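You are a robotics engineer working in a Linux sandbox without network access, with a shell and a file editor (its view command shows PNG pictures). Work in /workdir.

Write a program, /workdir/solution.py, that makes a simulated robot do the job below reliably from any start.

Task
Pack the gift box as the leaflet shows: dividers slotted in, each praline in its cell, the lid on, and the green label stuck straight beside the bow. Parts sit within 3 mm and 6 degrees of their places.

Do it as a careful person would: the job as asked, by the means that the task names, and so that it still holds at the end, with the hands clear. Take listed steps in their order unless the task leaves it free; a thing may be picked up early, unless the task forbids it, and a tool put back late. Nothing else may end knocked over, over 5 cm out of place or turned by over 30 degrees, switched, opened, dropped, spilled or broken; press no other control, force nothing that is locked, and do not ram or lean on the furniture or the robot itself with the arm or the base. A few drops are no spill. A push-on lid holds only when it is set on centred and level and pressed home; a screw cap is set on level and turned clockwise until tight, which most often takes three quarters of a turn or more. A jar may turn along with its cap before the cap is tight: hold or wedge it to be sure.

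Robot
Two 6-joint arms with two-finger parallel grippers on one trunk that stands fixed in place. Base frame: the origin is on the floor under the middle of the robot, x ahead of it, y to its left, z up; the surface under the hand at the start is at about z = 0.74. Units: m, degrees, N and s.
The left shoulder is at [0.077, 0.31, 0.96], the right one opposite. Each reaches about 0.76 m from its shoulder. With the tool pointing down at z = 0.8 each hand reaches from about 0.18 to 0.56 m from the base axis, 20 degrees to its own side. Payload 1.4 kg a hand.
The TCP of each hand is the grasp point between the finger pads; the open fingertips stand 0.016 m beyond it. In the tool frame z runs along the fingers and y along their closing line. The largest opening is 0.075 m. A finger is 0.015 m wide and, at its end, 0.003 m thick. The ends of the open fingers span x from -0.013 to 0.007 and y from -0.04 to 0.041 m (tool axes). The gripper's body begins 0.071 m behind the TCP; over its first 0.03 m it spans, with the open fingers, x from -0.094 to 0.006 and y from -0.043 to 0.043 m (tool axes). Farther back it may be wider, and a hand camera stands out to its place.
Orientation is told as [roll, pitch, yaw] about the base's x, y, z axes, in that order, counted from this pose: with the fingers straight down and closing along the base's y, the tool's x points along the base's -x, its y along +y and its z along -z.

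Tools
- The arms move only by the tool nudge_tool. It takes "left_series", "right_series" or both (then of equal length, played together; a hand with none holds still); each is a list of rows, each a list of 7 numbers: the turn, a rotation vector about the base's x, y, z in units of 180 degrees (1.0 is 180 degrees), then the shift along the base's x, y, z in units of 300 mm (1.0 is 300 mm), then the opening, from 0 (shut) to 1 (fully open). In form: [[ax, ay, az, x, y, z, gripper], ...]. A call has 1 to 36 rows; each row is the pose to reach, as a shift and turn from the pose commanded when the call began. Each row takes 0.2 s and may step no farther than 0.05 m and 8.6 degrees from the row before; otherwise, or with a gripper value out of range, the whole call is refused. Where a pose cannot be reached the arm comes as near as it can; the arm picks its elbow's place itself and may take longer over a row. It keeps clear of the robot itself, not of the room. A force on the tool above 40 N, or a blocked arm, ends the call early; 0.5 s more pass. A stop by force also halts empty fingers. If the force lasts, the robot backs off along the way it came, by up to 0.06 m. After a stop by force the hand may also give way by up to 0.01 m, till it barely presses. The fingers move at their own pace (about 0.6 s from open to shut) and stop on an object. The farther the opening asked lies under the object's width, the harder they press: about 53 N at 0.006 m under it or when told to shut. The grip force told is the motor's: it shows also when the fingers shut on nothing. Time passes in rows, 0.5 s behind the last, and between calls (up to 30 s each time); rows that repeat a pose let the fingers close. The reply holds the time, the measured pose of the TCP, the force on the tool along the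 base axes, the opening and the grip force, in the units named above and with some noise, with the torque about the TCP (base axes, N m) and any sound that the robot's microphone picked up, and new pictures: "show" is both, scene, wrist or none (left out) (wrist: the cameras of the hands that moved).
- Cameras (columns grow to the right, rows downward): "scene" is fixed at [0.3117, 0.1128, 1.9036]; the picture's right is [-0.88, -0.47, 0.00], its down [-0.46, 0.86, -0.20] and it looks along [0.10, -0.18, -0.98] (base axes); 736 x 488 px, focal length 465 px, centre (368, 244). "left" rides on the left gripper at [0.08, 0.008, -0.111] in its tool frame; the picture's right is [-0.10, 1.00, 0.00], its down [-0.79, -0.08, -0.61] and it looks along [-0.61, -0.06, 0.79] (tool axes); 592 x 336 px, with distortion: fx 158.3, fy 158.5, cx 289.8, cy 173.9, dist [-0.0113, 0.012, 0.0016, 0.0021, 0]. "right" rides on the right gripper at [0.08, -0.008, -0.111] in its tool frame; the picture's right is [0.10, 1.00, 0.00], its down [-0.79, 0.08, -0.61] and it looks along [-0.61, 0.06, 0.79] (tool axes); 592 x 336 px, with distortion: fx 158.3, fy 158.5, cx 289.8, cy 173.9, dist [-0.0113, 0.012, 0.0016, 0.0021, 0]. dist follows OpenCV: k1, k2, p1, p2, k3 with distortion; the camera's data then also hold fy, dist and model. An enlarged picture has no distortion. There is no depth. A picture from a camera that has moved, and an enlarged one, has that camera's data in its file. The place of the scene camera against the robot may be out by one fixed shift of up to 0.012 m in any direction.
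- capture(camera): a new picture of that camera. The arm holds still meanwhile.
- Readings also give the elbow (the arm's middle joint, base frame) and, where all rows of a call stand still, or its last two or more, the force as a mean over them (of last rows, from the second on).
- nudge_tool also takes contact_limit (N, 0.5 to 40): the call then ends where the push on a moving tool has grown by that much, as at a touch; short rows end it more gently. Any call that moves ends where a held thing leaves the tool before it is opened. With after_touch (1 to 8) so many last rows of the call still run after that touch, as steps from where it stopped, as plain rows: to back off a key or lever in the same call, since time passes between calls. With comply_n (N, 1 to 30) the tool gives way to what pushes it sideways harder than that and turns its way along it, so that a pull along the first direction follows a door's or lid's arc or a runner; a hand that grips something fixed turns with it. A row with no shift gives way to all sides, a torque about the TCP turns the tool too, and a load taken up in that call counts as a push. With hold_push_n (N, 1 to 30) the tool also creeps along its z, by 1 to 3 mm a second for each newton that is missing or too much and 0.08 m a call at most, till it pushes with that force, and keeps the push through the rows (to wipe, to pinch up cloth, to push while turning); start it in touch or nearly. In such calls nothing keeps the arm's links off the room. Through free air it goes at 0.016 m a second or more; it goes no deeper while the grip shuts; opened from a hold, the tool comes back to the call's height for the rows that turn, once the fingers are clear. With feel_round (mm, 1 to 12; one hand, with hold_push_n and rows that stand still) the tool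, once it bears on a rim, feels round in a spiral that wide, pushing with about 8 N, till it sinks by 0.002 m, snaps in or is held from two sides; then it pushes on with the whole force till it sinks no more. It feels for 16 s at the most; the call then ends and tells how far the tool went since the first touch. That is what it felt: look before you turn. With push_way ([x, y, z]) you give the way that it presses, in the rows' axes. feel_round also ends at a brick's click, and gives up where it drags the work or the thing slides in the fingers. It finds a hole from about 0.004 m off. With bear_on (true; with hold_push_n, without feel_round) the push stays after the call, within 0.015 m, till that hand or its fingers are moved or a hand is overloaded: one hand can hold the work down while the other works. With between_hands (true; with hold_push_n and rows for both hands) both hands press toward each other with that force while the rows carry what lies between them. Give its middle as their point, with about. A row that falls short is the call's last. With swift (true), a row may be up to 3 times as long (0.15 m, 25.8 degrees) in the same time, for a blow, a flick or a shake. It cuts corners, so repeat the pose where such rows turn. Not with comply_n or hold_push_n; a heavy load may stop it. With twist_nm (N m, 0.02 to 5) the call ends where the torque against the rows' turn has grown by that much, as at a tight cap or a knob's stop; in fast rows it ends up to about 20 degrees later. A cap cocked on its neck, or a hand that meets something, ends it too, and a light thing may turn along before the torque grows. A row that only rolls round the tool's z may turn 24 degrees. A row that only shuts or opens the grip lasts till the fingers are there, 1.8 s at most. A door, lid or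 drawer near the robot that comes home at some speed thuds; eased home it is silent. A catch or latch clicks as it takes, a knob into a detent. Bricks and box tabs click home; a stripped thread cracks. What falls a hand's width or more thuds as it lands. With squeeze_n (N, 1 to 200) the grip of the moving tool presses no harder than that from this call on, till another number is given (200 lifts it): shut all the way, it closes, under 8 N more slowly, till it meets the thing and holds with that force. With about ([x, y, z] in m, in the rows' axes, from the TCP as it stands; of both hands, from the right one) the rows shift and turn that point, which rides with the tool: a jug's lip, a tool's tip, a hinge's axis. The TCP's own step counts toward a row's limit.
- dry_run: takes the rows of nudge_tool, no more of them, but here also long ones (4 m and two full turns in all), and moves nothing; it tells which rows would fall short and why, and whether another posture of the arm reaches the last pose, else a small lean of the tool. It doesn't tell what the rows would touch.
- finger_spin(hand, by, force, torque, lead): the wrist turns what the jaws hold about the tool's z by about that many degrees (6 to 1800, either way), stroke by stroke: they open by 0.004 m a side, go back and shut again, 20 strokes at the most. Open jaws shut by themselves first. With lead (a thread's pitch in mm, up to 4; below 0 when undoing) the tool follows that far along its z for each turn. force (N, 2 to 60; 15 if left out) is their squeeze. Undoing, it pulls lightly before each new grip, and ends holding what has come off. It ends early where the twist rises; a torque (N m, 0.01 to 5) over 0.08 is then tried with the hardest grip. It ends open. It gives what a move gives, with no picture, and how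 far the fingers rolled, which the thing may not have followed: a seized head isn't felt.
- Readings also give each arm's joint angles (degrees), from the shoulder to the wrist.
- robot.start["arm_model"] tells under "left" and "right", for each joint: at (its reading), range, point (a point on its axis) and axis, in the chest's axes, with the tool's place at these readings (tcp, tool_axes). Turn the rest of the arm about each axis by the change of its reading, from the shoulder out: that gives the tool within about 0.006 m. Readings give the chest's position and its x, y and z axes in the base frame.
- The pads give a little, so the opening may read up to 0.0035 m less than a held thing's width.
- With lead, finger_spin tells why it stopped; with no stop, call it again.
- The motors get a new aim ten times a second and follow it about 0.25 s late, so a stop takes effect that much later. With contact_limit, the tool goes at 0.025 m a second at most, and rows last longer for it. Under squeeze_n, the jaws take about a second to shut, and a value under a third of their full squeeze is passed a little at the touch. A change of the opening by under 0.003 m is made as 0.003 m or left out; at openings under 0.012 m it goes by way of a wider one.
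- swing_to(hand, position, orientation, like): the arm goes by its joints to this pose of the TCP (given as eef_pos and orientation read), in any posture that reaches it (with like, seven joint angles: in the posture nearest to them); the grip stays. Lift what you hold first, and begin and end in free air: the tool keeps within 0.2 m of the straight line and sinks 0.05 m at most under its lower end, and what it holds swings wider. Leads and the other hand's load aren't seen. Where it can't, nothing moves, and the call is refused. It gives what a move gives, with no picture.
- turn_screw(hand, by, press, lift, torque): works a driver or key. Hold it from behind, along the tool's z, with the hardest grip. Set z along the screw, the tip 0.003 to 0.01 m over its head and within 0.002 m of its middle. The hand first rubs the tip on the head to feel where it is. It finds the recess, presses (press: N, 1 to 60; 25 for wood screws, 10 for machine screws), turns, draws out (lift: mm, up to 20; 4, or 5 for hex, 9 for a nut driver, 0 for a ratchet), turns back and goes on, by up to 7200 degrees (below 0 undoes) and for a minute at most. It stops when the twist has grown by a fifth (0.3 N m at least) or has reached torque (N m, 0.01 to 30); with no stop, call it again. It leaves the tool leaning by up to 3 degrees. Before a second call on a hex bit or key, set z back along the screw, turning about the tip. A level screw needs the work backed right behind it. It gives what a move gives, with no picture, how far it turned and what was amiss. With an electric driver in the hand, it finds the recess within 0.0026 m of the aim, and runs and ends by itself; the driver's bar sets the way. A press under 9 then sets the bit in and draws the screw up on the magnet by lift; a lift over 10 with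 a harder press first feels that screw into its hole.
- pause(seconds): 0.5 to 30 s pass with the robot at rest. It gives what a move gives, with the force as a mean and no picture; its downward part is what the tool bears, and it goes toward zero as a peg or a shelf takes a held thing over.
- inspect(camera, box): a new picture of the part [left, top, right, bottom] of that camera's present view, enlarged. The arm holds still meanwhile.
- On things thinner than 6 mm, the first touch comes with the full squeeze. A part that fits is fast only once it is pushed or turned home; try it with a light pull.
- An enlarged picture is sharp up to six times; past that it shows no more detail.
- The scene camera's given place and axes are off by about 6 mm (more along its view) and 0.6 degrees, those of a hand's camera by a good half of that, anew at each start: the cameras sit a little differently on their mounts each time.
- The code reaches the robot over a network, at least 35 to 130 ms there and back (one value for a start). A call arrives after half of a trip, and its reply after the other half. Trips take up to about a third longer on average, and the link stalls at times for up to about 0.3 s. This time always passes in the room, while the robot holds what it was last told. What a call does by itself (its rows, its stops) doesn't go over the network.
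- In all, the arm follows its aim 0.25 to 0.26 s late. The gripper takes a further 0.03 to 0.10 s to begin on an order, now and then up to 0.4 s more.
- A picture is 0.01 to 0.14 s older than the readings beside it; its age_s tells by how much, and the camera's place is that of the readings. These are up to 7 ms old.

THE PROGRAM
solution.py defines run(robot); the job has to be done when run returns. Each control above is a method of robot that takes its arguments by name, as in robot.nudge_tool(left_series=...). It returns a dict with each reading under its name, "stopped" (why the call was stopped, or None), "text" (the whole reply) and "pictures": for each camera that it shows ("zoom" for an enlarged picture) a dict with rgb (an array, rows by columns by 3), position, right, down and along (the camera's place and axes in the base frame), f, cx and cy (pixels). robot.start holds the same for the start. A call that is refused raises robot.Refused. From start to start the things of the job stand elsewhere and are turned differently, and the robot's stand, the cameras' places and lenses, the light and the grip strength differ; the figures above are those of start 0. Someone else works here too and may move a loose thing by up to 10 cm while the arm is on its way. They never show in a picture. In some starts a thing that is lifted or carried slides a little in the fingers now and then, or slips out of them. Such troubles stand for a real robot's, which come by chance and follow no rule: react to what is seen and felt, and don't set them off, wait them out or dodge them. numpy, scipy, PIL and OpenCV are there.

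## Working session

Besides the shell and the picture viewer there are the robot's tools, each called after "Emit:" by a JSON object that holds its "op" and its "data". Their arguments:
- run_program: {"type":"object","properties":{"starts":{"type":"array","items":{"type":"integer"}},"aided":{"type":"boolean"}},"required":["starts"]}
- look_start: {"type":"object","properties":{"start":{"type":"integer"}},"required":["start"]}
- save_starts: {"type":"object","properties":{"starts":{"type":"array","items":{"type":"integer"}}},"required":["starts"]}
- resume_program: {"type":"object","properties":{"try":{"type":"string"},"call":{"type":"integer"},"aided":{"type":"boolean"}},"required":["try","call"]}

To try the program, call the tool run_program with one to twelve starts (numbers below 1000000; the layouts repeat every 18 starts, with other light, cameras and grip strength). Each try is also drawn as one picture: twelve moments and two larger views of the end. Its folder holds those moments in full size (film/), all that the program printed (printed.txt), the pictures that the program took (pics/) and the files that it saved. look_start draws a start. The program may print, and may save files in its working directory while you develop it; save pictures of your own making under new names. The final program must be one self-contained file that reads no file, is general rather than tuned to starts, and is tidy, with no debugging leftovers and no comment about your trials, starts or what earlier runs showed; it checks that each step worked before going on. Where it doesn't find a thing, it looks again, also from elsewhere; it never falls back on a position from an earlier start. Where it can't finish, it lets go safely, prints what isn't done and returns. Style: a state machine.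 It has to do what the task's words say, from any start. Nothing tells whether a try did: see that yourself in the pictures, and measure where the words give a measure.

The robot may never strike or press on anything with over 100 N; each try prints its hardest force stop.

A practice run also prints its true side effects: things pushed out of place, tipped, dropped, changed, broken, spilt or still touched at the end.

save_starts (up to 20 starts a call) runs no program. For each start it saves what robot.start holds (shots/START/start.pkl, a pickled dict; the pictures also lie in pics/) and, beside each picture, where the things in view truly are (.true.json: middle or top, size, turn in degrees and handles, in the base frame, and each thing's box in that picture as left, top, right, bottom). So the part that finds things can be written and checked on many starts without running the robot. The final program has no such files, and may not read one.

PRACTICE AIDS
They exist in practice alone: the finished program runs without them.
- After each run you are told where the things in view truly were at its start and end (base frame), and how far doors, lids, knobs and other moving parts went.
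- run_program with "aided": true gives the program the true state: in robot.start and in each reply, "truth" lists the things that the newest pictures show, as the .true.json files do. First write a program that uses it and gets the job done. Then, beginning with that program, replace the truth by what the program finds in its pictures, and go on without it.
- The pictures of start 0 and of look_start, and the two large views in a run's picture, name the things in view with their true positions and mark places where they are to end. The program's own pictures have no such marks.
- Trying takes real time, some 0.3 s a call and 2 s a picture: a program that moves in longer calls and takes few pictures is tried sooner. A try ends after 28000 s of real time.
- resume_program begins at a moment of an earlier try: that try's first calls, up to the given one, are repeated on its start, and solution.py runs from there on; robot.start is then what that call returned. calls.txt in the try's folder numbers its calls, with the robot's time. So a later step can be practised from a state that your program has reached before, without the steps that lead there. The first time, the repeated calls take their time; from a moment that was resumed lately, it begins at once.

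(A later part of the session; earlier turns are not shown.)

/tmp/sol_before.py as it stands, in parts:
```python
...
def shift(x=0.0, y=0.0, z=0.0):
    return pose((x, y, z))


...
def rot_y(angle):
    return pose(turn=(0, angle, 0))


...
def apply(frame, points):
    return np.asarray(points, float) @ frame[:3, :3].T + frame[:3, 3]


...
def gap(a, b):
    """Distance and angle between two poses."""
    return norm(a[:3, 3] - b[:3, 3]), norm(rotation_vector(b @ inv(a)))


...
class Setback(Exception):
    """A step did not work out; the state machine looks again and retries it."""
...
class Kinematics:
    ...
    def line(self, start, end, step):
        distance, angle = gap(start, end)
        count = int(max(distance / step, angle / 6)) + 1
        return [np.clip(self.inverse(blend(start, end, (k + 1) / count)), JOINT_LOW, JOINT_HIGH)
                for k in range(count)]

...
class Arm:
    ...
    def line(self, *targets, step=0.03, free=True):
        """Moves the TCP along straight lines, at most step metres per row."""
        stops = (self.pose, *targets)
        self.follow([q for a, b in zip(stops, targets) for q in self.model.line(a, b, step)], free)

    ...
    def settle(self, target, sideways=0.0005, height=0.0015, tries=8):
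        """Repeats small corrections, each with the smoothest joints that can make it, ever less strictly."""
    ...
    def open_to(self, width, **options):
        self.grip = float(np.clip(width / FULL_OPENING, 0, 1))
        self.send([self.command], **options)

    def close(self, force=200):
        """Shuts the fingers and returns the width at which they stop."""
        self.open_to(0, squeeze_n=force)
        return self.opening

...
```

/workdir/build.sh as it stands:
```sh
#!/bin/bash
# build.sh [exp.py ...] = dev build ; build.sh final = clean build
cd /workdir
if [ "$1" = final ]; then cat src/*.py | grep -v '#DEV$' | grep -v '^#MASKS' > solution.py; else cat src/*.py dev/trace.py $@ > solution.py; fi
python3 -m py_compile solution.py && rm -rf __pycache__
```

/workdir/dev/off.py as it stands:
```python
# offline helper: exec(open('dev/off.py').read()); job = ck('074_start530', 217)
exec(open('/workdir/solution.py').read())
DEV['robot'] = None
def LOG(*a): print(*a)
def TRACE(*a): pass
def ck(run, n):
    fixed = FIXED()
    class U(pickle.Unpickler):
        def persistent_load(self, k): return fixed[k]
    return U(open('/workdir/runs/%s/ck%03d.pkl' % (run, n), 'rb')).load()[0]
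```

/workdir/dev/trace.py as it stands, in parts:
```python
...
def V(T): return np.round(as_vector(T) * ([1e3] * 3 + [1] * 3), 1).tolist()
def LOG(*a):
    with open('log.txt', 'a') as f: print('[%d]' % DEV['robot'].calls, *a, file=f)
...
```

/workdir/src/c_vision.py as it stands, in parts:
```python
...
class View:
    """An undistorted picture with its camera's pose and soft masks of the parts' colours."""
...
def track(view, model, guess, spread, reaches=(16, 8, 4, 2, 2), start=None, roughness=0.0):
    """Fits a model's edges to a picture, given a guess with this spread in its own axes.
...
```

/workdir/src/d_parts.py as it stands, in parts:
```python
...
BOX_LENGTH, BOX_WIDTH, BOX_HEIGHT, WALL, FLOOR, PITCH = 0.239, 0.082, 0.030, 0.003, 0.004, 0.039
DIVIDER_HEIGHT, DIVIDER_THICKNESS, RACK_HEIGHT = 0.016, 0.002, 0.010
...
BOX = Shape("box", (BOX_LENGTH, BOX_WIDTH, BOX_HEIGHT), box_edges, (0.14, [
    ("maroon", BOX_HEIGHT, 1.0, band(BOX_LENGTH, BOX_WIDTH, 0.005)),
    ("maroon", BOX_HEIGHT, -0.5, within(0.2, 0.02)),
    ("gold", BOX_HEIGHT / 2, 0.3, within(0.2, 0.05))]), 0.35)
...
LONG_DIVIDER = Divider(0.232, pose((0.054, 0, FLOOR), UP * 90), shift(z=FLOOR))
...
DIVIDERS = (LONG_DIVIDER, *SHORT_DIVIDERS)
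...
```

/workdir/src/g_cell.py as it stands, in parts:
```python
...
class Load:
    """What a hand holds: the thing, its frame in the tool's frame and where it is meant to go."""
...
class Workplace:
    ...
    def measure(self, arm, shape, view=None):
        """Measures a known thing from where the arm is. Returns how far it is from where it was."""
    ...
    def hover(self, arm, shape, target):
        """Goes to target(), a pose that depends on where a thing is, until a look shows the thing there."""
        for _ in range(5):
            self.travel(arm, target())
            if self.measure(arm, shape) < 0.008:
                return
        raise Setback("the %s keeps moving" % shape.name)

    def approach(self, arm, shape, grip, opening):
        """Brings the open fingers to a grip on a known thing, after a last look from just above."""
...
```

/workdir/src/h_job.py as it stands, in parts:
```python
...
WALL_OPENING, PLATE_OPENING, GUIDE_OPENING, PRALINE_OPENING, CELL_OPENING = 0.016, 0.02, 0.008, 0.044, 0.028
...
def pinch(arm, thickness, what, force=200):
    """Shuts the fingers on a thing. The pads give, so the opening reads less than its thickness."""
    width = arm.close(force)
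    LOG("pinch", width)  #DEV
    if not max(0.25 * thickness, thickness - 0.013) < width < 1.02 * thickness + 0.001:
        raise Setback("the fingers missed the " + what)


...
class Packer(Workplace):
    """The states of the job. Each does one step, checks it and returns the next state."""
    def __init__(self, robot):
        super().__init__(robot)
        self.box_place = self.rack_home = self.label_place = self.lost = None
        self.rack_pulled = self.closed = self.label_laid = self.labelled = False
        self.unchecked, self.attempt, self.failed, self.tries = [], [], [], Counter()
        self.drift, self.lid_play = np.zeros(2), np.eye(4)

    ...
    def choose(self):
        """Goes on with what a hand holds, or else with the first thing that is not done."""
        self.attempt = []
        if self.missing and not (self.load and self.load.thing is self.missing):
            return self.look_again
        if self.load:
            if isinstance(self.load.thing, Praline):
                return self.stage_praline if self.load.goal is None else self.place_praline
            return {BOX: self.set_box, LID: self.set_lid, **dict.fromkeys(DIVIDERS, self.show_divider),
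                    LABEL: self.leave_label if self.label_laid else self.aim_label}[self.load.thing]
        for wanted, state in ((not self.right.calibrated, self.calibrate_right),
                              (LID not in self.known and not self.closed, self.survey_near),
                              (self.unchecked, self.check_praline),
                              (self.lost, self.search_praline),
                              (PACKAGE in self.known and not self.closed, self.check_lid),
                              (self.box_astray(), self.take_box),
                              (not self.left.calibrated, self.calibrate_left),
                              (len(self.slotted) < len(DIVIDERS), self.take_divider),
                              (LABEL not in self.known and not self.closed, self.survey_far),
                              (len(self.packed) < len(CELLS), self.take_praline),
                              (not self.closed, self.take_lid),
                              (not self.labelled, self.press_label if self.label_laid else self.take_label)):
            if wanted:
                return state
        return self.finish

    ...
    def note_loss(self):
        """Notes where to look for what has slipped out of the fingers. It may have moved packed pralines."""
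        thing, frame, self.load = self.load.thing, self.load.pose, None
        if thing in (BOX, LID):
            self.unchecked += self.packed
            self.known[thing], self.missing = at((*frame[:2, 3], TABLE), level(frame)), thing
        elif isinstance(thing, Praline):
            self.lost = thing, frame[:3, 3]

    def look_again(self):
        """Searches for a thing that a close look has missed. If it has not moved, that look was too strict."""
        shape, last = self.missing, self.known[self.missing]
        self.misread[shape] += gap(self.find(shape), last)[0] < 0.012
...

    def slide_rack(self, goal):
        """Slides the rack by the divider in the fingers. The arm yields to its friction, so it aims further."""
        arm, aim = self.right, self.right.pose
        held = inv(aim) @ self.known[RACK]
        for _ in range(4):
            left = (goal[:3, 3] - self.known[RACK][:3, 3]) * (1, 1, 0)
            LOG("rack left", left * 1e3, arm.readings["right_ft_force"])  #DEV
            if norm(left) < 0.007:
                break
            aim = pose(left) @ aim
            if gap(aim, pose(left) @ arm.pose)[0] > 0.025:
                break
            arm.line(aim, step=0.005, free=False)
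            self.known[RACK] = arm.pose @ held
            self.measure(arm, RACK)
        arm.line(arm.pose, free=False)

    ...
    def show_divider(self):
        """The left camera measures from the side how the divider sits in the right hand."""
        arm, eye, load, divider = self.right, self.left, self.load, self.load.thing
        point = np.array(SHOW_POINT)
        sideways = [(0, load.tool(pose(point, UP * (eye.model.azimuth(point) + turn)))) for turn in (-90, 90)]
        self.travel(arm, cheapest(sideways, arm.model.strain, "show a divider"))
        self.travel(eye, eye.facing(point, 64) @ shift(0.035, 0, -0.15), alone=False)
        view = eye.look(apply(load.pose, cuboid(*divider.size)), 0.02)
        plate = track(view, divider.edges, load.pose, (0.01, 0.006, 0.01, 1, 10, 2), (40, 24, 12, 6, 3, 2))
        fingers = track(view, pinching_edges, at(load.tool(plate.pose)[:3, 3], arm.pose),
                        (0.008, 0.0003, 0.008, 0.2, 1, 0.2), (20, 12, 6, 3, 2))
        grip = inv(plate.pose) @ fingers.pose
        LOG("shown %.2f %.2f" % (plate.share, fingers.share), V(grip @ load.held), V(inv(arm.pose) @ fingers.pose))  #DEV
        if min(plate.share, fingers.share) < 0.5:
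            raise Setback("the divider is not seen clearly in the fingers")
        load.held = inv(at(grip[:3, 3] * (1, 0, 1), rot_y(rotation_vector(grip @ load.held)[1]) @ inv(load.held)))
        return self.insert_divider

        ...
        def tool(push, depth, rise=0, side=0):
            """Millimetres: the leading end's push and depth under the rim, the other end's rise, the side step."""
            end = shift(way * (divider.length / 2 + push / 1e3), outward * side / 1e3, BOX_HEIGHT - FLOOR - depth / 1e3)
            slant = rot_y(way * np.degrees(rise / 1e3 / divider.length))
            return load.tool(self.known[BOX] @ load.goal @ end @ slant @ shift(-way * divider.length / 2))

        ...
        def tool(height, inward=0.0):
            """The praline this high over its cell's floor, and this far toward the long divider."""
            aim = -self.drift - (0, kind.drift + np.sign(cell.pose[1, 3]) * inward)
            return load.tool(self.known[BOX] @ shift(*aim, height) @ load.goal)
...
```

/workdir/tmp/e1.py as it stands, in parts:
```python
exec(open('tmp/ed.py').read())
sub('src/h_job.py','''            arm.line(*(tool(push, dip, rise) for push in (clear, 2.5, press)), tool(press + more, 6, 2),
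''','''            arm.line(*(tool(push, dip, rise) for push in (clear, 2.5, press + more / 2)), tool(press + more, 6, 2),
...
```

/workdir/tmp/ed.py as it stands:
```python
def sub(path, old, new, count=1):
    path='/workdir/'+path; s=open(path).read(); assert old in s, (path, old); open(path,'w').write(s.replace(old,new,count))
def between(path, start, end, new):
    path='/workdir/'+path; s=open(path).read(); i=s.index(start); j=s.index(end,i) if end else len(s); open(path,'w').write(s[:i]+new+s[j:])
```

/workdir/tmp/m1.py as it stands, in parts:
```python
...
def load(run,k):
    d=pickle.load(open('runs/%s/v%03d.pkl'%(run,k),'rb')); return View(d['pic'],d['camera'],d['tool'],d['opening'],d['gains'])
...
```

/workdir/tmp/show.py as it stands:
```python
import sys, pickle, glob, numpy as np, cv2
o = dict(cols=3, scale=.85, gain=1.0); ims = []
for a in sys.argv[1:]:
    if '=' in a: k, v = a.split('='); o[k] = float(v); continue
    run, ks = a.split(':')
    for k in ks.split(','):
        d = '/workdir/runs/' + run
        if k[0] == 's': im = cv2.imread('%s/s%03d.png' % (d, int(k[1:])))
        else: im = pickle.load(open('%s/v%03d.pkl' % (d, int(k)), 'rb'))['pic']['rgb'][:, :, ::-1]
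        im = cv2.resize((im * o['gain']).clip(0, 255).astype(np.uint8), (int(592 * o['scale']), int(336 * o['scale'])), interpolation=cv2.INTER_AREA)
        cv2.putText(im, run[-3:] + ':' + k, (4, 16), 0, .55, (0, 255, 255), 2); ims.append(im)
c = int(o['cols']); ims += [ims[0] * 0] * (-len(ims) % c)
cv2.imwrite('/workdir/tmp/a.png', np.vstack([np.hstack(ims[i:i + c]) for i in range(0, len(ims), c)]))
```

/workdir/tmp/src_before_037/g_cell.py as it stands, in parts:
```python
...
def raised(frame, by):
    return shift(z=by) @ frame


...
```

View /workdir/tmp/a.png

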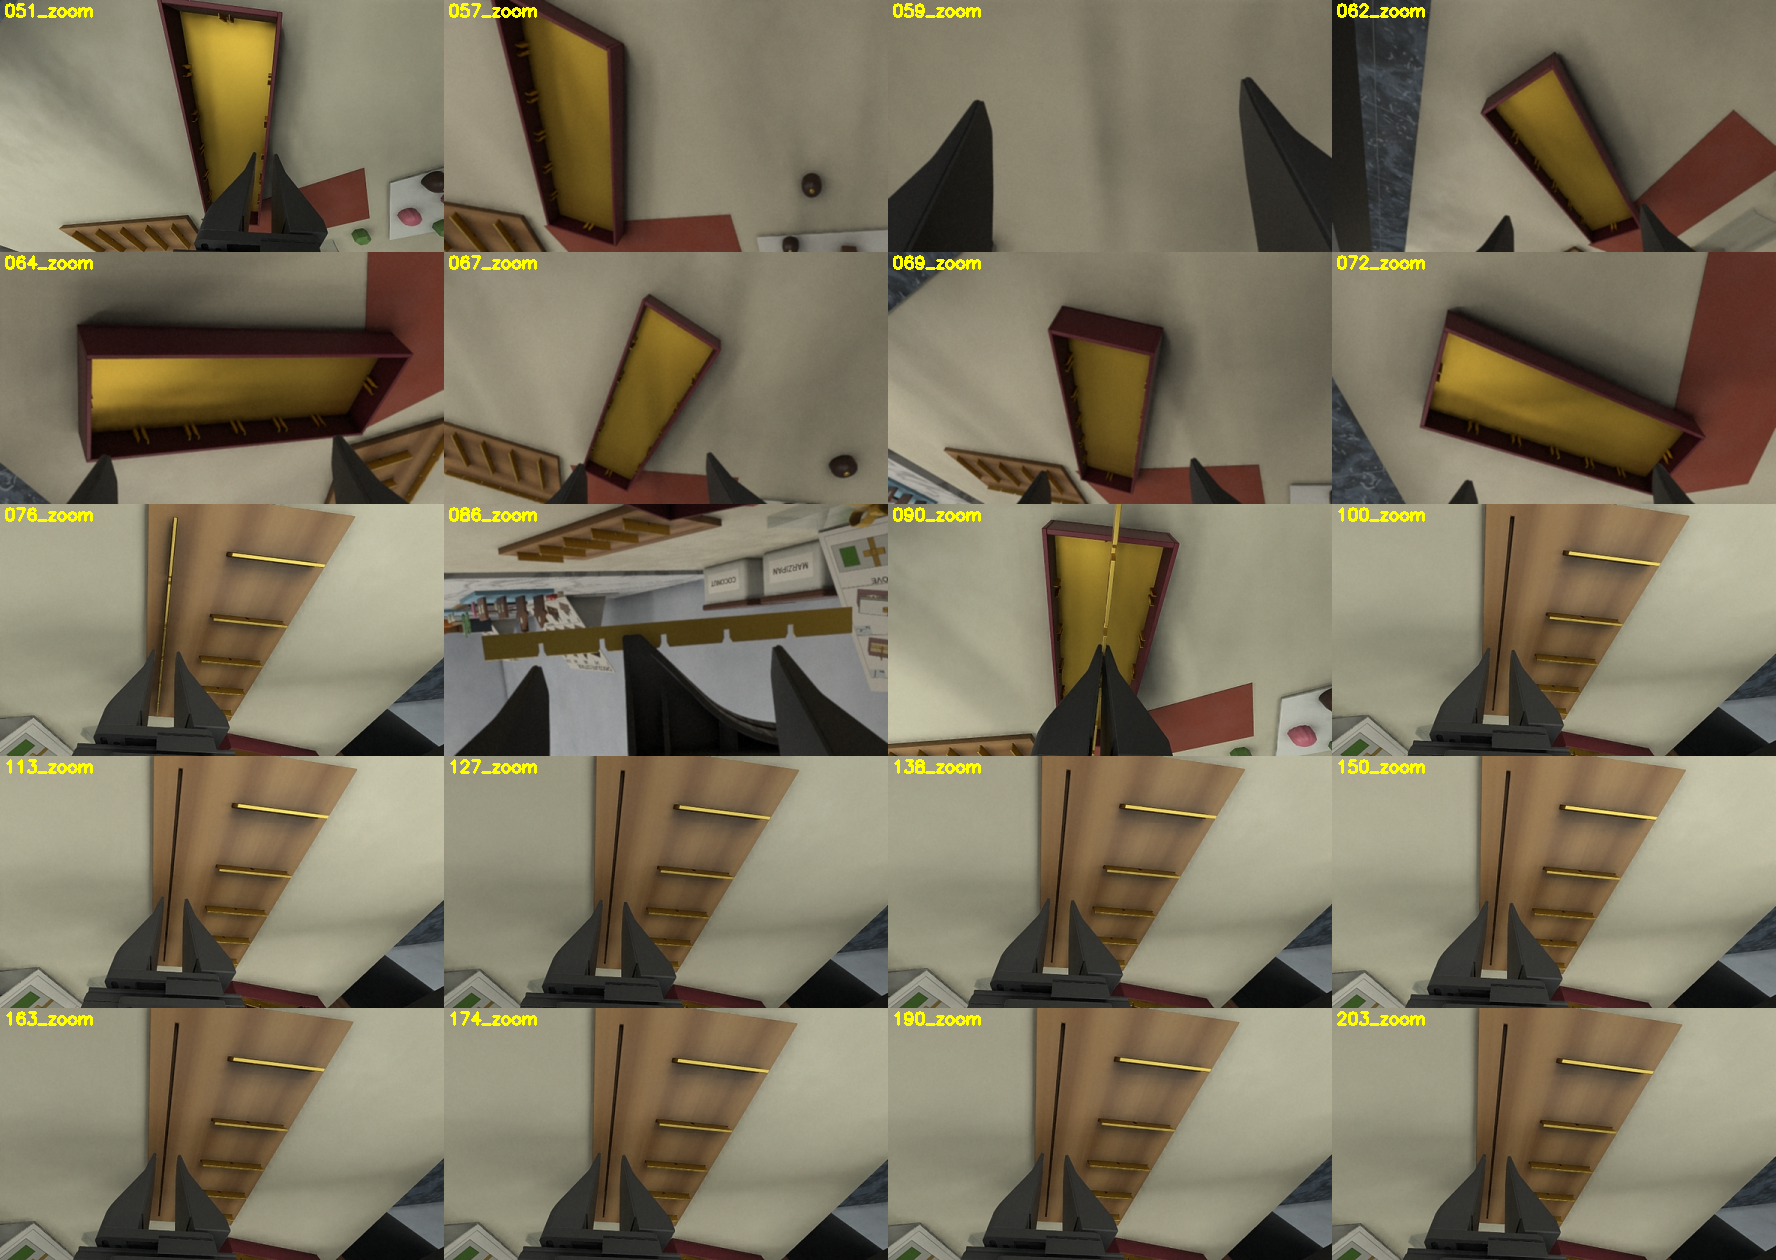

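```bash
cd /workdir && python3 - <<'E'
import glob, re, collections, os
c = collections.Counter(); n = 0; eg = []
for f in sorted(glob.glob('runs/0[3-8]*_start*/log.txt')):
    st = None; t = open(f).read()
    if 'STATE start' not in t: continue
    n += 1
    for l in t.splitlines():
        if ' STATE ' in l: st = l.split()[2]
        if 'SETBACK' in l and ('left the tool' in l or 'lost what it held' in l):
            c[st] += 1
            if 'divider' in st: eg.append((f.split('/')[1], l[:8], st))
print(n, c, eg)
E
ls runs/092_start596/film | tail -n 3
python3 - <<'E'
import cv2, numpy as np
im = cv2.imread('/workdir/runs/092_start596/film.png'); print(im.shape)
cv2.imwrite('/workdir/tmp/b.png', im[600:])
E
```

```text
68 Counter({'centre_praline': 9, 'stage_praline': 3, 'place_praline': 2, 'finish': 2, 'set_lid': 2, 'set_box': 1}) []
09_232s.png
10_272s.png
11_306s.png
(1000, 1280, 3)
```

View /workdir/tmp/b.png

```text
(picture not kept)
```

```bash
cd /workdir && python3 - <<'E'
import glob, os, cv2, numpy as np
ims = []
for s in [577, 578] + list(range(587, 596)):
    fs = sorted(glob.glob('runs/092_start%d/pics/*.png' % s), key=lambda f: int(os.path.basename(f).split('_')[0]))
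    im = cv2.imread(fs[-1]); im = cv2.resize(im, (592, 336)); im = (im * min(2, 120 / im.mean())).clip(0, 255).astype(np.uint8)
    cv2.putText(im, str(s), (4, 20), 0, .7, (0, 255, 255), 2); ims.append(im)
ims += [ims[0] * 0]
cv2.imwrite('tmp/c.png', np.vstack([np.hstack(ims[i:i + 3]) for i in range(0, 12, 3)]))
E
```

```text
(no output)
```

View /workdir/tmp/c.png

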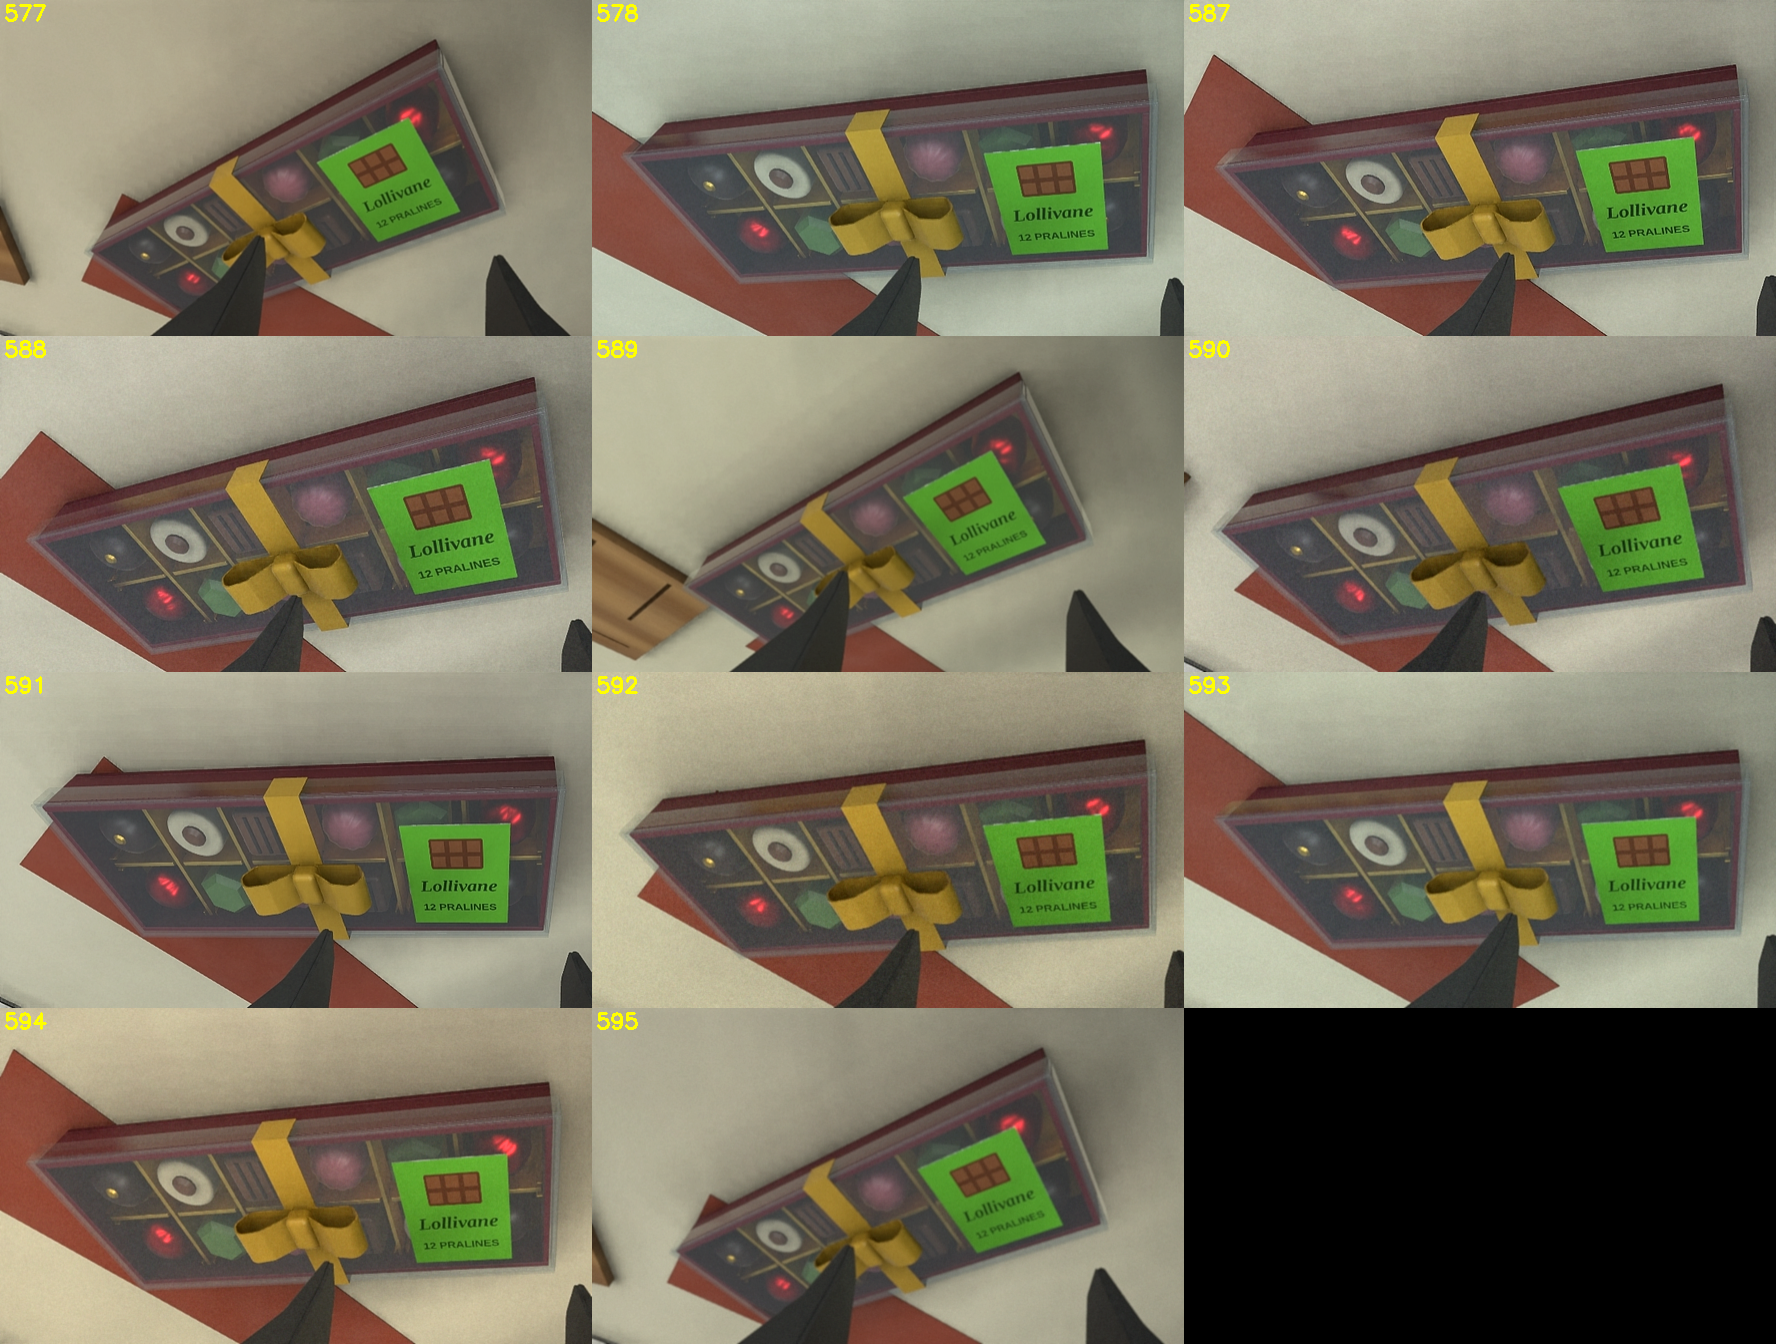

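```bash
cd /workdir && cp -r src keep/src_092 && python3 - <<'E'
exec(open('tmp/ed.py').read())
sub('src/h_job.py', 'self.box_place = self.rack_home = self.label_place = self.lost = None', 'self.box_place = self.rack_home = self.label_place = self.lost = self.fallen = None')
sub('src/h_job.py', '''                              (len(self.slotted) < len(DIVIDERS), self.take_divider),
''', '''                              (self.fallen, self.retake_divider),
                              (len(self.slotted) < len(DIVIDERS), self.take_divider),
''')
sub('src/h_job.py', '''        thing, frame, self.load = self.load.thing, self.load.pose, None
''', '''        load, thing, frame, self.load = self.load, self.load.thing, self.load.pose, None
''')
sub('src/h_job.py', '''            self.lost = thing, frame[:3, 3]

''', '''            self.lost = thing, frame[:3, 3]
        elif thing in DIVIDERS and gap(frame, self.known[BOX] @ load.goal)[0] < 0.13:
            self.fallen = load

''')
sub('src/h_job.py', '''    def slide_rack(self, goal):
''', '''    def retake_divider(self):
        """Feels for a divider that has slipped out over the box, where its guides may have caught it."""
        arm, load, self.fallen = self.right, self.fallen, None
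        for rise in (0.012, 0.006, 0):
            self.approach(arm, BOX, raised(load.goal @ inv(load.planned), rise), PLATE_OPENING)
            if arm.close() > DIVIDER_THICKNESS / 4:
                break
        pinch(arm, DIVIDER_THICKNESS, "divider")
        self.load = Load(arm, load.thing, load.planned, load.goal)
        arm.line(raised(arm.pose, 0.03), step=0.003, free=False)
        return self.show_divider

    def slide_rack(self, goal):
''')
E
sed -n 28,50p src/g_cell.py
cat > dev/exp_two.py <<'E'


_take = Packer.take_divider
def take_divider(self):
    return None if len(self.slotted) >= 1 else _take(self)
Packer.take_divider = take_divider
ATTEMPTS = 4
E
./build.sh dev/exp_two.py
```

```text
class Load:
    """What a hand holds: the thing, its frame in the tool's frame and where it is meant to go."""
    arm: Arm
    thing: object
    held: np.ndarray
    goal: object = None
    width: float = None

    def __post_init__(self):
        self.width = self.arm.opening if self.width is None else self.width
        self.planned = self.held

    @property
    def present(self):
        return self.arm.grip == 0 and self.arm.opening > 0.6 * self.width - 0.0003

    @property
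    def pose(self):
        return self.arm.pose @ self.held

    def tool(self, frame):
        return frame @ inv(self.held)
```

Emit:
{"op": "run_program", "data": {"starts": [596], "aided": true}}

```text
start 596: the program ran to its end; ended at 184 s after 90 calls; force stops 0; side effects: none; picture: runs/093_start596/film.png
truly, at the start (base frame, m): praline box middle [0.491, -0.157, 0.756], turned -99.0 degrees; long divider middle [0.539, -0.466, 0.752], turned -107.0 degrees; short divider middle [0.489, -0.346, 0.752], turned -17.0 degrees; short divider middle [0.474, -0.394, 0.752], turned -17.0 degrees; short divider middle [0.46, -0.441, 0.752], turned -17.0 degrees; short divider middle [0.445, -0.489, 0.752], turned -17.0 degrees; short divider middle [0.43, -0.537, 0.752], turned -17.0 degrees; dark dome praline middle [0.434, 0.109, 0.751], turned 94.0 degrees; dark dome praline middle [0.526, 0.072, 0.756], turned 143.0 degrees; white nut praline middle [0.721, 0.277, 0.749], turned 19.0 degrees; white nut praline middle [0.768, 0.198, 0.749], turned 100.0 degrees; square milk praline middle [0.635, 0.284, 0.75], turned 56.0 degrees; square milk praline middle [0.549, 0.162, 0.755], turned -99.0 degrees; pink fluted praline middle [0.577, 0.103, 0.756], turned -123.0 degrees; pink fluted praline middle [0.595, 0.044, 0.756], turned -90.0 degrees; green pistachio praline middle [0.652, 0.102, 0.755], turned -90.0 degrees
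truly, at the end (base frame, m): praline box middle [0.367, -0.153, 0.756], turned 149.0 degrees; long divider middle [0.366, -0.152, 0.753], turned 150.0 degrees; short divider middle [0.489, -0.346, 0.752], turned -17.0 degrees; short divider middle [0.474, -0.393, 0.752], turned -17.0 degrees; short divider middle [0.46, -0.441, 0.752], turned -17.0 degrees; short divider middle [0.445, -0.489, 0.752], turned -17.0 degrees; short divider middle [0.43, -0.537, 0.752], turned -17.0 degrees; dark dome praline middle [0.434, 0.109, 0.751], turned 94.0 degrees; dark dome praline middle [0.526, 0.072, 0.756], turned 143.0 degrees; white nut praline middle [0.721, 0.277, 0.749], turned 19.0 degrees; white nut praline middle [0.768, 0.198, 0.749], turned 100.0 degrees; square milk praline middle [0.635, 0.284, 0.75], turned 56.0 degrees; square milk praline middle [0.549, 0.162, 0.755], turned -99.0 degrees; pink fluted praline middle [0.577, 0.103, 0.756], turned -123.0 degrees; pink fluted praline middle [0.595, 0.044, 0.756], turned -90.0 degrees; green pistachio praline middle [0.652, 0.102, 0.755], turned -90.0 degrees
Not done: slot in a divider (5 times), pack a dark dome praline (2 times), pack a white nut praline (2 times), pack a square milk praline (2 times), pack a pink fluted praline (2 times), pack a green pistachio praline (2 times), pack a red dome praline (2 times), put the lid on, stick the label on
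```

```bash
cd /workdir && sed -n '/STATE take_divider/,$p' runs/093_start596/log.txt | grep -v "settle\|TEXT\|STATE choose" | cut -c1-190 | head -70
```

```text
[57] STATE take_divider 112.0 83
[57] divider 0.2
[60] measure rack 0.99 [488.0, -457.2, 738.9, -0.2, 0.9, -17.2] 
[67] pinch 0.0013
[68] STATE show_divider 136.2 99
[71] shown 0.72 0.85 [-2.2, 0.4, -3.6, -0.2, -1.4, 1.5] [-0.7, 0.7, 0.5, 0.0, -0.7, 0.0]
[71] STATE insert_divider 147.0 110
[74] measure box 0.63 [370.9, -158.4, 740.8, -0.1, -0.4, 149.9] 
[76] measure box 0.67 [370.9, -159.0, 740.6, 0.3, -0.4, 149.8] 
[81] measure box 0.50 [369.9, -158.8, 740.1, 0.4, -0.7, 149.5] 
[81] recognise box 0.42 0.55 [366.3, -156.7, 740.1, 0.4, -0.7, 149.5]
[81] hooked [-1.8, 1.2, 20.2, -0.3, -1.0, 0.6] [-0.4, -1.3, -0.1]
[85] entered [-2.4, -0.6, 18.4, -0.1, 0.1, 0.1] -1.0 1.0
[86] swept [-2.0, 0.4, 5.9, -0.2, 0.2, -0.1] [-0.1, 0.6, 0.1]
[87] height [-1.8, 0.6, 3.2, 0.0, 0.1, 0.3] [-1.2, -0.8, -1.0]
[88] height [-2.4, 0.5, 0.7, 0.0, 0.3, 0.2] [0.2, -0.4, 2.5]
[89] opened 0.0013 0.0086
[90] STATE take_divider 183.7 150
```

```bash
cd /workdir && cat > dev/exp_two.py <<'E'


_take, _insert = Packer.take_divider, Packer.insert_divider
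def take_divider(self):
    return None if len(self.slotted) >= 2 else _take(self)
def insert_divider(self):
    arm, load, divider = self.right, self.load, self.load.thing
    if divider in DEV.setdefault('dropped', []): return _insert(self)
    DEV['dropped'].append(divider)
    way = np.sign(apply(inv(load.held), arm.mount[:3, 3])[0])
    along = 0.009 if divider is LONG_DIVIDER else -0.003
    target = lambda: load.tool(self.known[BOX] @ load.goal @ shift(way * along, 0, BOX_HEIGHT - FLOOR + 0.008))
    self.hover(arm, BOX, target); arm.settle(target(), 0.0008)
    arm.open_to(0.008); arm.line(raised(arm.pose, 0.02), step=0.008); arm.close(); self.measure(arm, BOX)
    LOG("DROPPED", [(x['name'], x['centre'], x.get('tilt')) for x in DEV.get('truth', []) if 'divider' in x['name'] or 'box' in x['name']])
    raise Setback("dropped on purpose")
Packer.take_divider, Packer.insert_divider = take_divider, insert_divider
ATTEMPTS = 4
E
./build.sh dev/exp_two.py; echo /workdir/runs/093_start596/ck071.pkl > dev/resume.txt
```

```text
(no output)
```

Emit:
{"op": "resume_program", "data": {"try": "093_start596", "call": 71, "aided": true}}

```text
start 596: the program ran to its end; ended at 358 s after 112 calls; force stops 0; side effects: none; picture: runs/094_start596/film.png
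truly, at the start (base frame, m): praline box middle [0.491, -0.157, 0.756], turned -99.0 degrees; long divider middle [0.539, -0.466, 0.752], turned -107.0 degrees; short divider middle [0.489, -0.346, 0.752], turned -17.0 degrees; short divider middle [0.474, -0.394, 0.752], turned -17.0 degrees; short divider middle [0.46, -0.441, 0.752], turned -17.0 degrees; short divider middle [0.445, -0.489, 0.752], turned -17.0 degrees; short divider middle [0.43, -0.537, 0.752], turned -17.0 degrees; dark dome praline middle [0.434, 0.109, 0.751], turned 94.0 degrees; dark dome praline middle [0.526, 0.072, 0.756], turned 143.0 degrees; white nut praline middle [0.721, 0.277, 0.749], turned 19.0 degrees; white nut praline middle [0.768, 0.198, 0.749], turned 100.0 degrees; square milk praline middle [0.635, 0.284, 0.75], turned 56.0 degrees; square milk praline middle [0.549, 0.162, 0.755], turned -99.0 degrees; pink fluted praline middle [0.577, 0.103, 0.756], turned -123.0 degrees; pink fluted praline middle [0.595, 0.044, 0.756], turned -90.0 degrees; green pistachio praline middle [0.652, 0.102, 0.755], turned -90.0 degrees
truly, at the end (base frame, m): praline box middle [0.367, -0.153, 0.756], turned 150.0 degrees; long divider middle [0.367, -0.153, 0.753], turned 150.0 degrees; short divider middle [0.489, -0.345, 0.752], turned -17.0 degrees; short divider middle [0.474, -0.393, 0.752], turned -17.0 degrees; short divider middle [0.373, -0.033, 0.748], turned 34.0 degrees; short divider middle [0.445, -0.488, 0.752], turned -17.0 degrees; short divider middle [0.431, -0.536, 0.752], turned -17.0 degrees; dark dome praline middle [0.434, 0.109, 0.751], turned 94.0 degrees; dark dome praline middle [0.526, 0.072, 0.756], turned 143.0 degrees; white nut praline middle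 [0.721, 0.277, 0.749], turned 19.0 degrees; white nut praline middle [0.768, 0.198, 0.749], turned 100.0 degrees; square milk praline middle [0.635, 0.284, 0.75], turned 56.0 degrees; square milk praline middle [0.549, 0.162, 0.755], turned -99.0 degrees; pink fluted praline middle [0.577, 0.103, 0.756], turned -123.0 degrees; pink fluted praline middle [0.595, 0.044, 0.756], turned -90.0 degrees; green pistachio praline middle [0.652, 0.102, 0.755], turned -90.0 degrees
Giving up: the divider is not seen clearly in the fingers
Not done: slot in a divider (5 times), pack a dark dome praline (2 times), pack a white nut praline (2 times), pack a square milk praline (2 times), pack a pink fluted praline (2 times), pack a green pistachio praline (2 times), pack a red dome praline (2 times), put the lid on, stick the label on
```

```bash
cd /workdir && cat runs/094_start596/log.txt | grep -v "settle\|TEXT\|STATE choose" | cut -c1-260 | head -90
```

```text
[71] STATE insert_divider 147.0 0
[74] measure box 0.59 [370.6, -159.1, 740.2, 0.2, -0.6, 149.9] 
[80] measure box 0.62 [370.2, -158.5, 740.4, 0.3, -0.4, 149.9] 
[80] DROPPED [('praline box', [0.371, -0.156, 0.756], 0), ('long divider', [0.361, -0.151, 0.766], 6), ('short divider', [0.489, -0.346, 0.752], 0), ('short divider', [0.474, -0.393, 0.752], 0), ('short divider', [0.46, -0.441, 0.752], 0), ('short divider', [0
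[80] SETBACK dropped on purpose
[80] STATE recover 163.5 17
[85] STATE retake_divider 169.0 20
[87] measure box 0.58 [370.7, -159.1, 740.3, 0.1, -0.5, 149.8] 
[94] pinch 0.0013
[95] STATE show_divider 183.5 30
[98] shown 0.73 0.85 [10.1, 0.4, -1.4, 0.0, -8.1, 0.9] [-1.2, -0.7, 0.5, 0.0, -0.9, -0.0]
[98] STATE insert_divider 193.1 41
[101] measure box 0.62 [371.5, -158.9, 740.7, -0.2, -0.4, 149.8] 
[103] measure box 0.60 [371.5, -159.1, 740.5, 0.1, -0.4, 149.9] 
[107] measure box 0.59 [371.0, -159.9, 740.3, 0.2, -0.6, 149.7] 
[107] hooked [-3.7, 2.9, 22.5, 0.2, -1.1, 0.5] [-1.7, -0.5, -0.2]
[109] entered [-3.8, -0.3, 19.6, -0.0, 0.0, 0.0] -1.0 1.0
[110] swept [-2.9, 1.2, 6.6, 0.1, -0.1, -0.1] [-0.3, 0.1, -0.4]
[111] height [-2.5, 0.9, 4.4, 0.4, -0.4, -0.1] [-0.2, 0.2, -0.6]
[112] height [-2.7, 1.5, 0.6, 0.4, -0.2, 0.1] [-1.7, -0.2, 4.2]
[113] opened 0.0013 0.0086
[114] STATE take_divider 226.4 81
[114] divider 0.01
[116] measure rack 1.00 [485.8, -454.9, 738.1, -0.6, 0.8, -16.7] 
[124] pinch 0.0013
[125] STATE show_divider 244.4 94
[128] shown 0.79 0.84 [-1.5, 0.0, -3.2, 0.0, -0.3, -0.0] [0.6, 0.2, 0.1, -0.0, -0.2, 0.0]
[128] STATE insert_divider 253.8 104
[131] measure box 0.93 [366.4, -155.5, 741.0, 0.4, -0.4, 150.2] 
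[131] recognise box 1.08 0.93 [366.4, -155.5, 741.0, 0.4, -0.4, 150.2]
[138] measure box 0.96 [367.1, -156.0, 741.3, 0.3, -0.4, 150.1] 
[138] DROPPED [('praline box', [0.367, -0.153, 0.756], 0), ('long divider', [0.367, -0.153, 0.753], 0), ('short divider', [0.489, -0.345, 0.752], 0), ('short divider', [0.474, -0.393, 0.752], 0), ('short divider', [0.367, -0.151, 0.765], 24), ('short divider',
[138] SETBACK dropped on purpose
[138] STATE recover 270.6 121
[143] STATE retake_divider 276.1 125
[145] measure box 0.95 [367.4, -156.8, 741.1, 0.3, -0.4, 149.9] 
[153] pinch 0.0016
[154] STATE show_divider 292.0 138
[157] shown 0.19 0.87 [-6.9, 0.0, 0.9, 0.0, 16.9, -0.0] [0.0, 0.1, 0.3, -0.0, -0.2, -0.0]
[157] SETBACK the divider is not seen clearly in the fingers
[157] STATE recover 300.2 149
[163] STATE show_divider 307.3 158
[167] shown 0.37 0.87 [-7.4, 0.1, 0.1, 0.0, 20.2, -0.3] [-1.8, 0.4, 0.7, -0.0, -0.2, 0.0]
[167] SETBACK the divider is not seen clearly in the fingers
[167] STATE recover 319.9 173
[173] STATE show_divider 327.0 181
[177] shown 0.21 0.85 [-7.0, 0.0, 1.0, 0.0, 17.1, -0.0] [-0.9, -0.1, 0.5, -0.0, -0.1, -0.0]
[177] SETBACK the divider is not seen clearly in the fingers
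[177] STATE finish 339.7 196
[181] opened 0.0016 0.0135
```

```bash
cd /workdir && python3 - <<'E'
exec(open('tmp/ed.py').read())
sub('src/h_job.py', '''        plate = track(view, divider.edges, load.pose, (0.01, 0.006, 0.01, 1, 10, 2), (40, 24, 12, 6, 3, 2))
''', '''        # A divider that was taken up after a fall may sit askew.
        plates = [track(view, divider.edges, load.pose @ rot_y(slant), (0.01, 0.006, 0.01, 1, 10, 2),
                        (40, 24, 12, 6, 3, 2)) for slant in (0, -12, 12, -24, 24)]
        LOG("slants", [(round(p.share, 2), p.hits, V(inv(load.pose) @ p.pose)) for p in plates])  #DEV
        plate = plates[0] if plates[0].share > 0.6 else max(plates, key=lambda plate: plate.hits)
''')
E
./build.sh dev/exp_two.py; grep -n "^class View" -A14 src/c_vision.py; cat > tmp/o.py <<'E'
exec(open('dev/off.py').read())
def NOTE_VIEW(*a): pass
for n, v in ((154, 157), (163, 167), (125, 128), (95, 98)):
    job = ck('094_start596', n); load = job.load
    d = pickle.load(open('runs/094_start596/v%03d.pkl' % v, 'rb'))
    view = View(d['pic'], d['camera'], d['tool'], d['opening'], d['gains'])
    job2 = ck('094_start596', {154: 157, 163: 167, 125: 128, 95: 98}[n]); P = job2.right.pose @ load.held
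    for slant in (0, -12, 12, -24, 24):
        t = time.time(); p = track(view, load.thing.edges, P @ rot_y(slant), (0.01, 0.006, 0.01, 1, 10, 2), (40, 24, 12, 6, 3, 2))
        print(n, slant, round(p.share, 2), p.hits, V(inv(P) @ p.pose), round(time.time() - t, 2))
E
python3 tmp/o.py; python3 tmp/show.py 094_start596:157,128 cols=2
```

```text
28:class View:
29-    """An undistorted picture with its camera's pose and soft masks of the parts' colours."""
30-
31-    def __init__(self, picture, camera=None, tool=None, opening=FULL_OPENING, gains=1.0):
32-        self.rgb = (picture["rgb"] * gains).astype(np.float32)
33-        self.size = np.array(self.rgb.shape[1::-1])
34-        self.focal = picture["f"]
35-        self.centre = np.array([picture["cx"], picture["cy"]]) - 0.5
36-        self.camera = stated_camera(picture) if camera is None else camera
37-        self.tool, self.opening = tool, opening
38-        NOTE_VIEW(self, picture, gains)  #DEV
39-        soft = cv2.GaussianBlur(self.rgb, (0, 0), 0.8) + 4
40-        self.u, self.v = np.log(soft[..., 0] / soft[..., 1]), np.log(soft[..., 2] / soft[..., 1])
41-        self.light = soft.mean(2) / np.percentile(soft[::4, ::4].mean(2), 90)
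42-        self.warmth = cv2.GaussianBlur(self.u - self.v, (0, 0), 1.2)
154 0 0.19 35 [7.0, 0.1, 0.9, -0.0, -17.1, 0.0] 0.01
154 -12 0.49 89 [7.0, 0.3, 2.8, 0.0, -21.4, 0.1] 0.01
154 12 0.03 5 [3.6, 0.7, -3.4, -0.0, 9.1, -0.0] 0.01
154 -24 0.59 107 [7.1, 0.1, 2.6, 0.0, -21.9, -0.1] 0.01
154 24 0.02 3 [-1.2, -0.7, -2.6, 0.0, 22.7, 0.0] 0.01
163 0 0.37 68 [8.9, 0.3, 1.8, -0.0, -20.3, 0.3] 0.01
163 -12 0.63 114 [8.9, 0.0, 2.2, 0.0, -21.9, 0.1] 0.01
163 12 0.02 3 [-0.6, 0.6, -2.8, -0.0, 6.3, -0.0] 0.01
163 -24 0.61 111 [8.9, 0.0, 2.2, 0.0, -22.0, 0.0] 0.01
163 24 0.02 3 [-0.9, 0.5, -2.0, -0.0, 25.1, -0.0] 0.01
125 0 0.79 144 [1.0, 0.2, 3.0, -0.0, 0.1, 0.0] 0.01
125 -12 0.79 144 [1.0, 0.2, 2.9, -0.0, -0.0, -0.1] 0.01
125 12 0.79 144 [1.0, 0.4, 3.0, -0.0, 0.2, -0.2] 0.01
125 -24 0.04 8 [2.9, -0.8, 6.0, 0.0, -20.5, 0.0] 0.01
125 24 0.07 13 [-1.5, -0.0, -0.3, -0.0, 14.0, 0.0] 0.01
95 0 0.73 351 [-8.3, -1.0, 2.5, 0.0, 7.2, -0.9] 0.02
95 -12 0.73 351 [-8.3, -1.0, 2.5, 0.1, 7.2, -0.9] 0.02
95 12 0.73 351 [-8.3, -1.0, 2.5, -0.1, 7.2, -0.9] 0.02
95 -24 0.02 9 [1.1, 0.2, -2.4, -0.0, -19.2, 0.0] 0.01
95 24 0.75 360 [0.6, -6.1, 1.3, 0.5, 7.1, 2.2] 0.02
```

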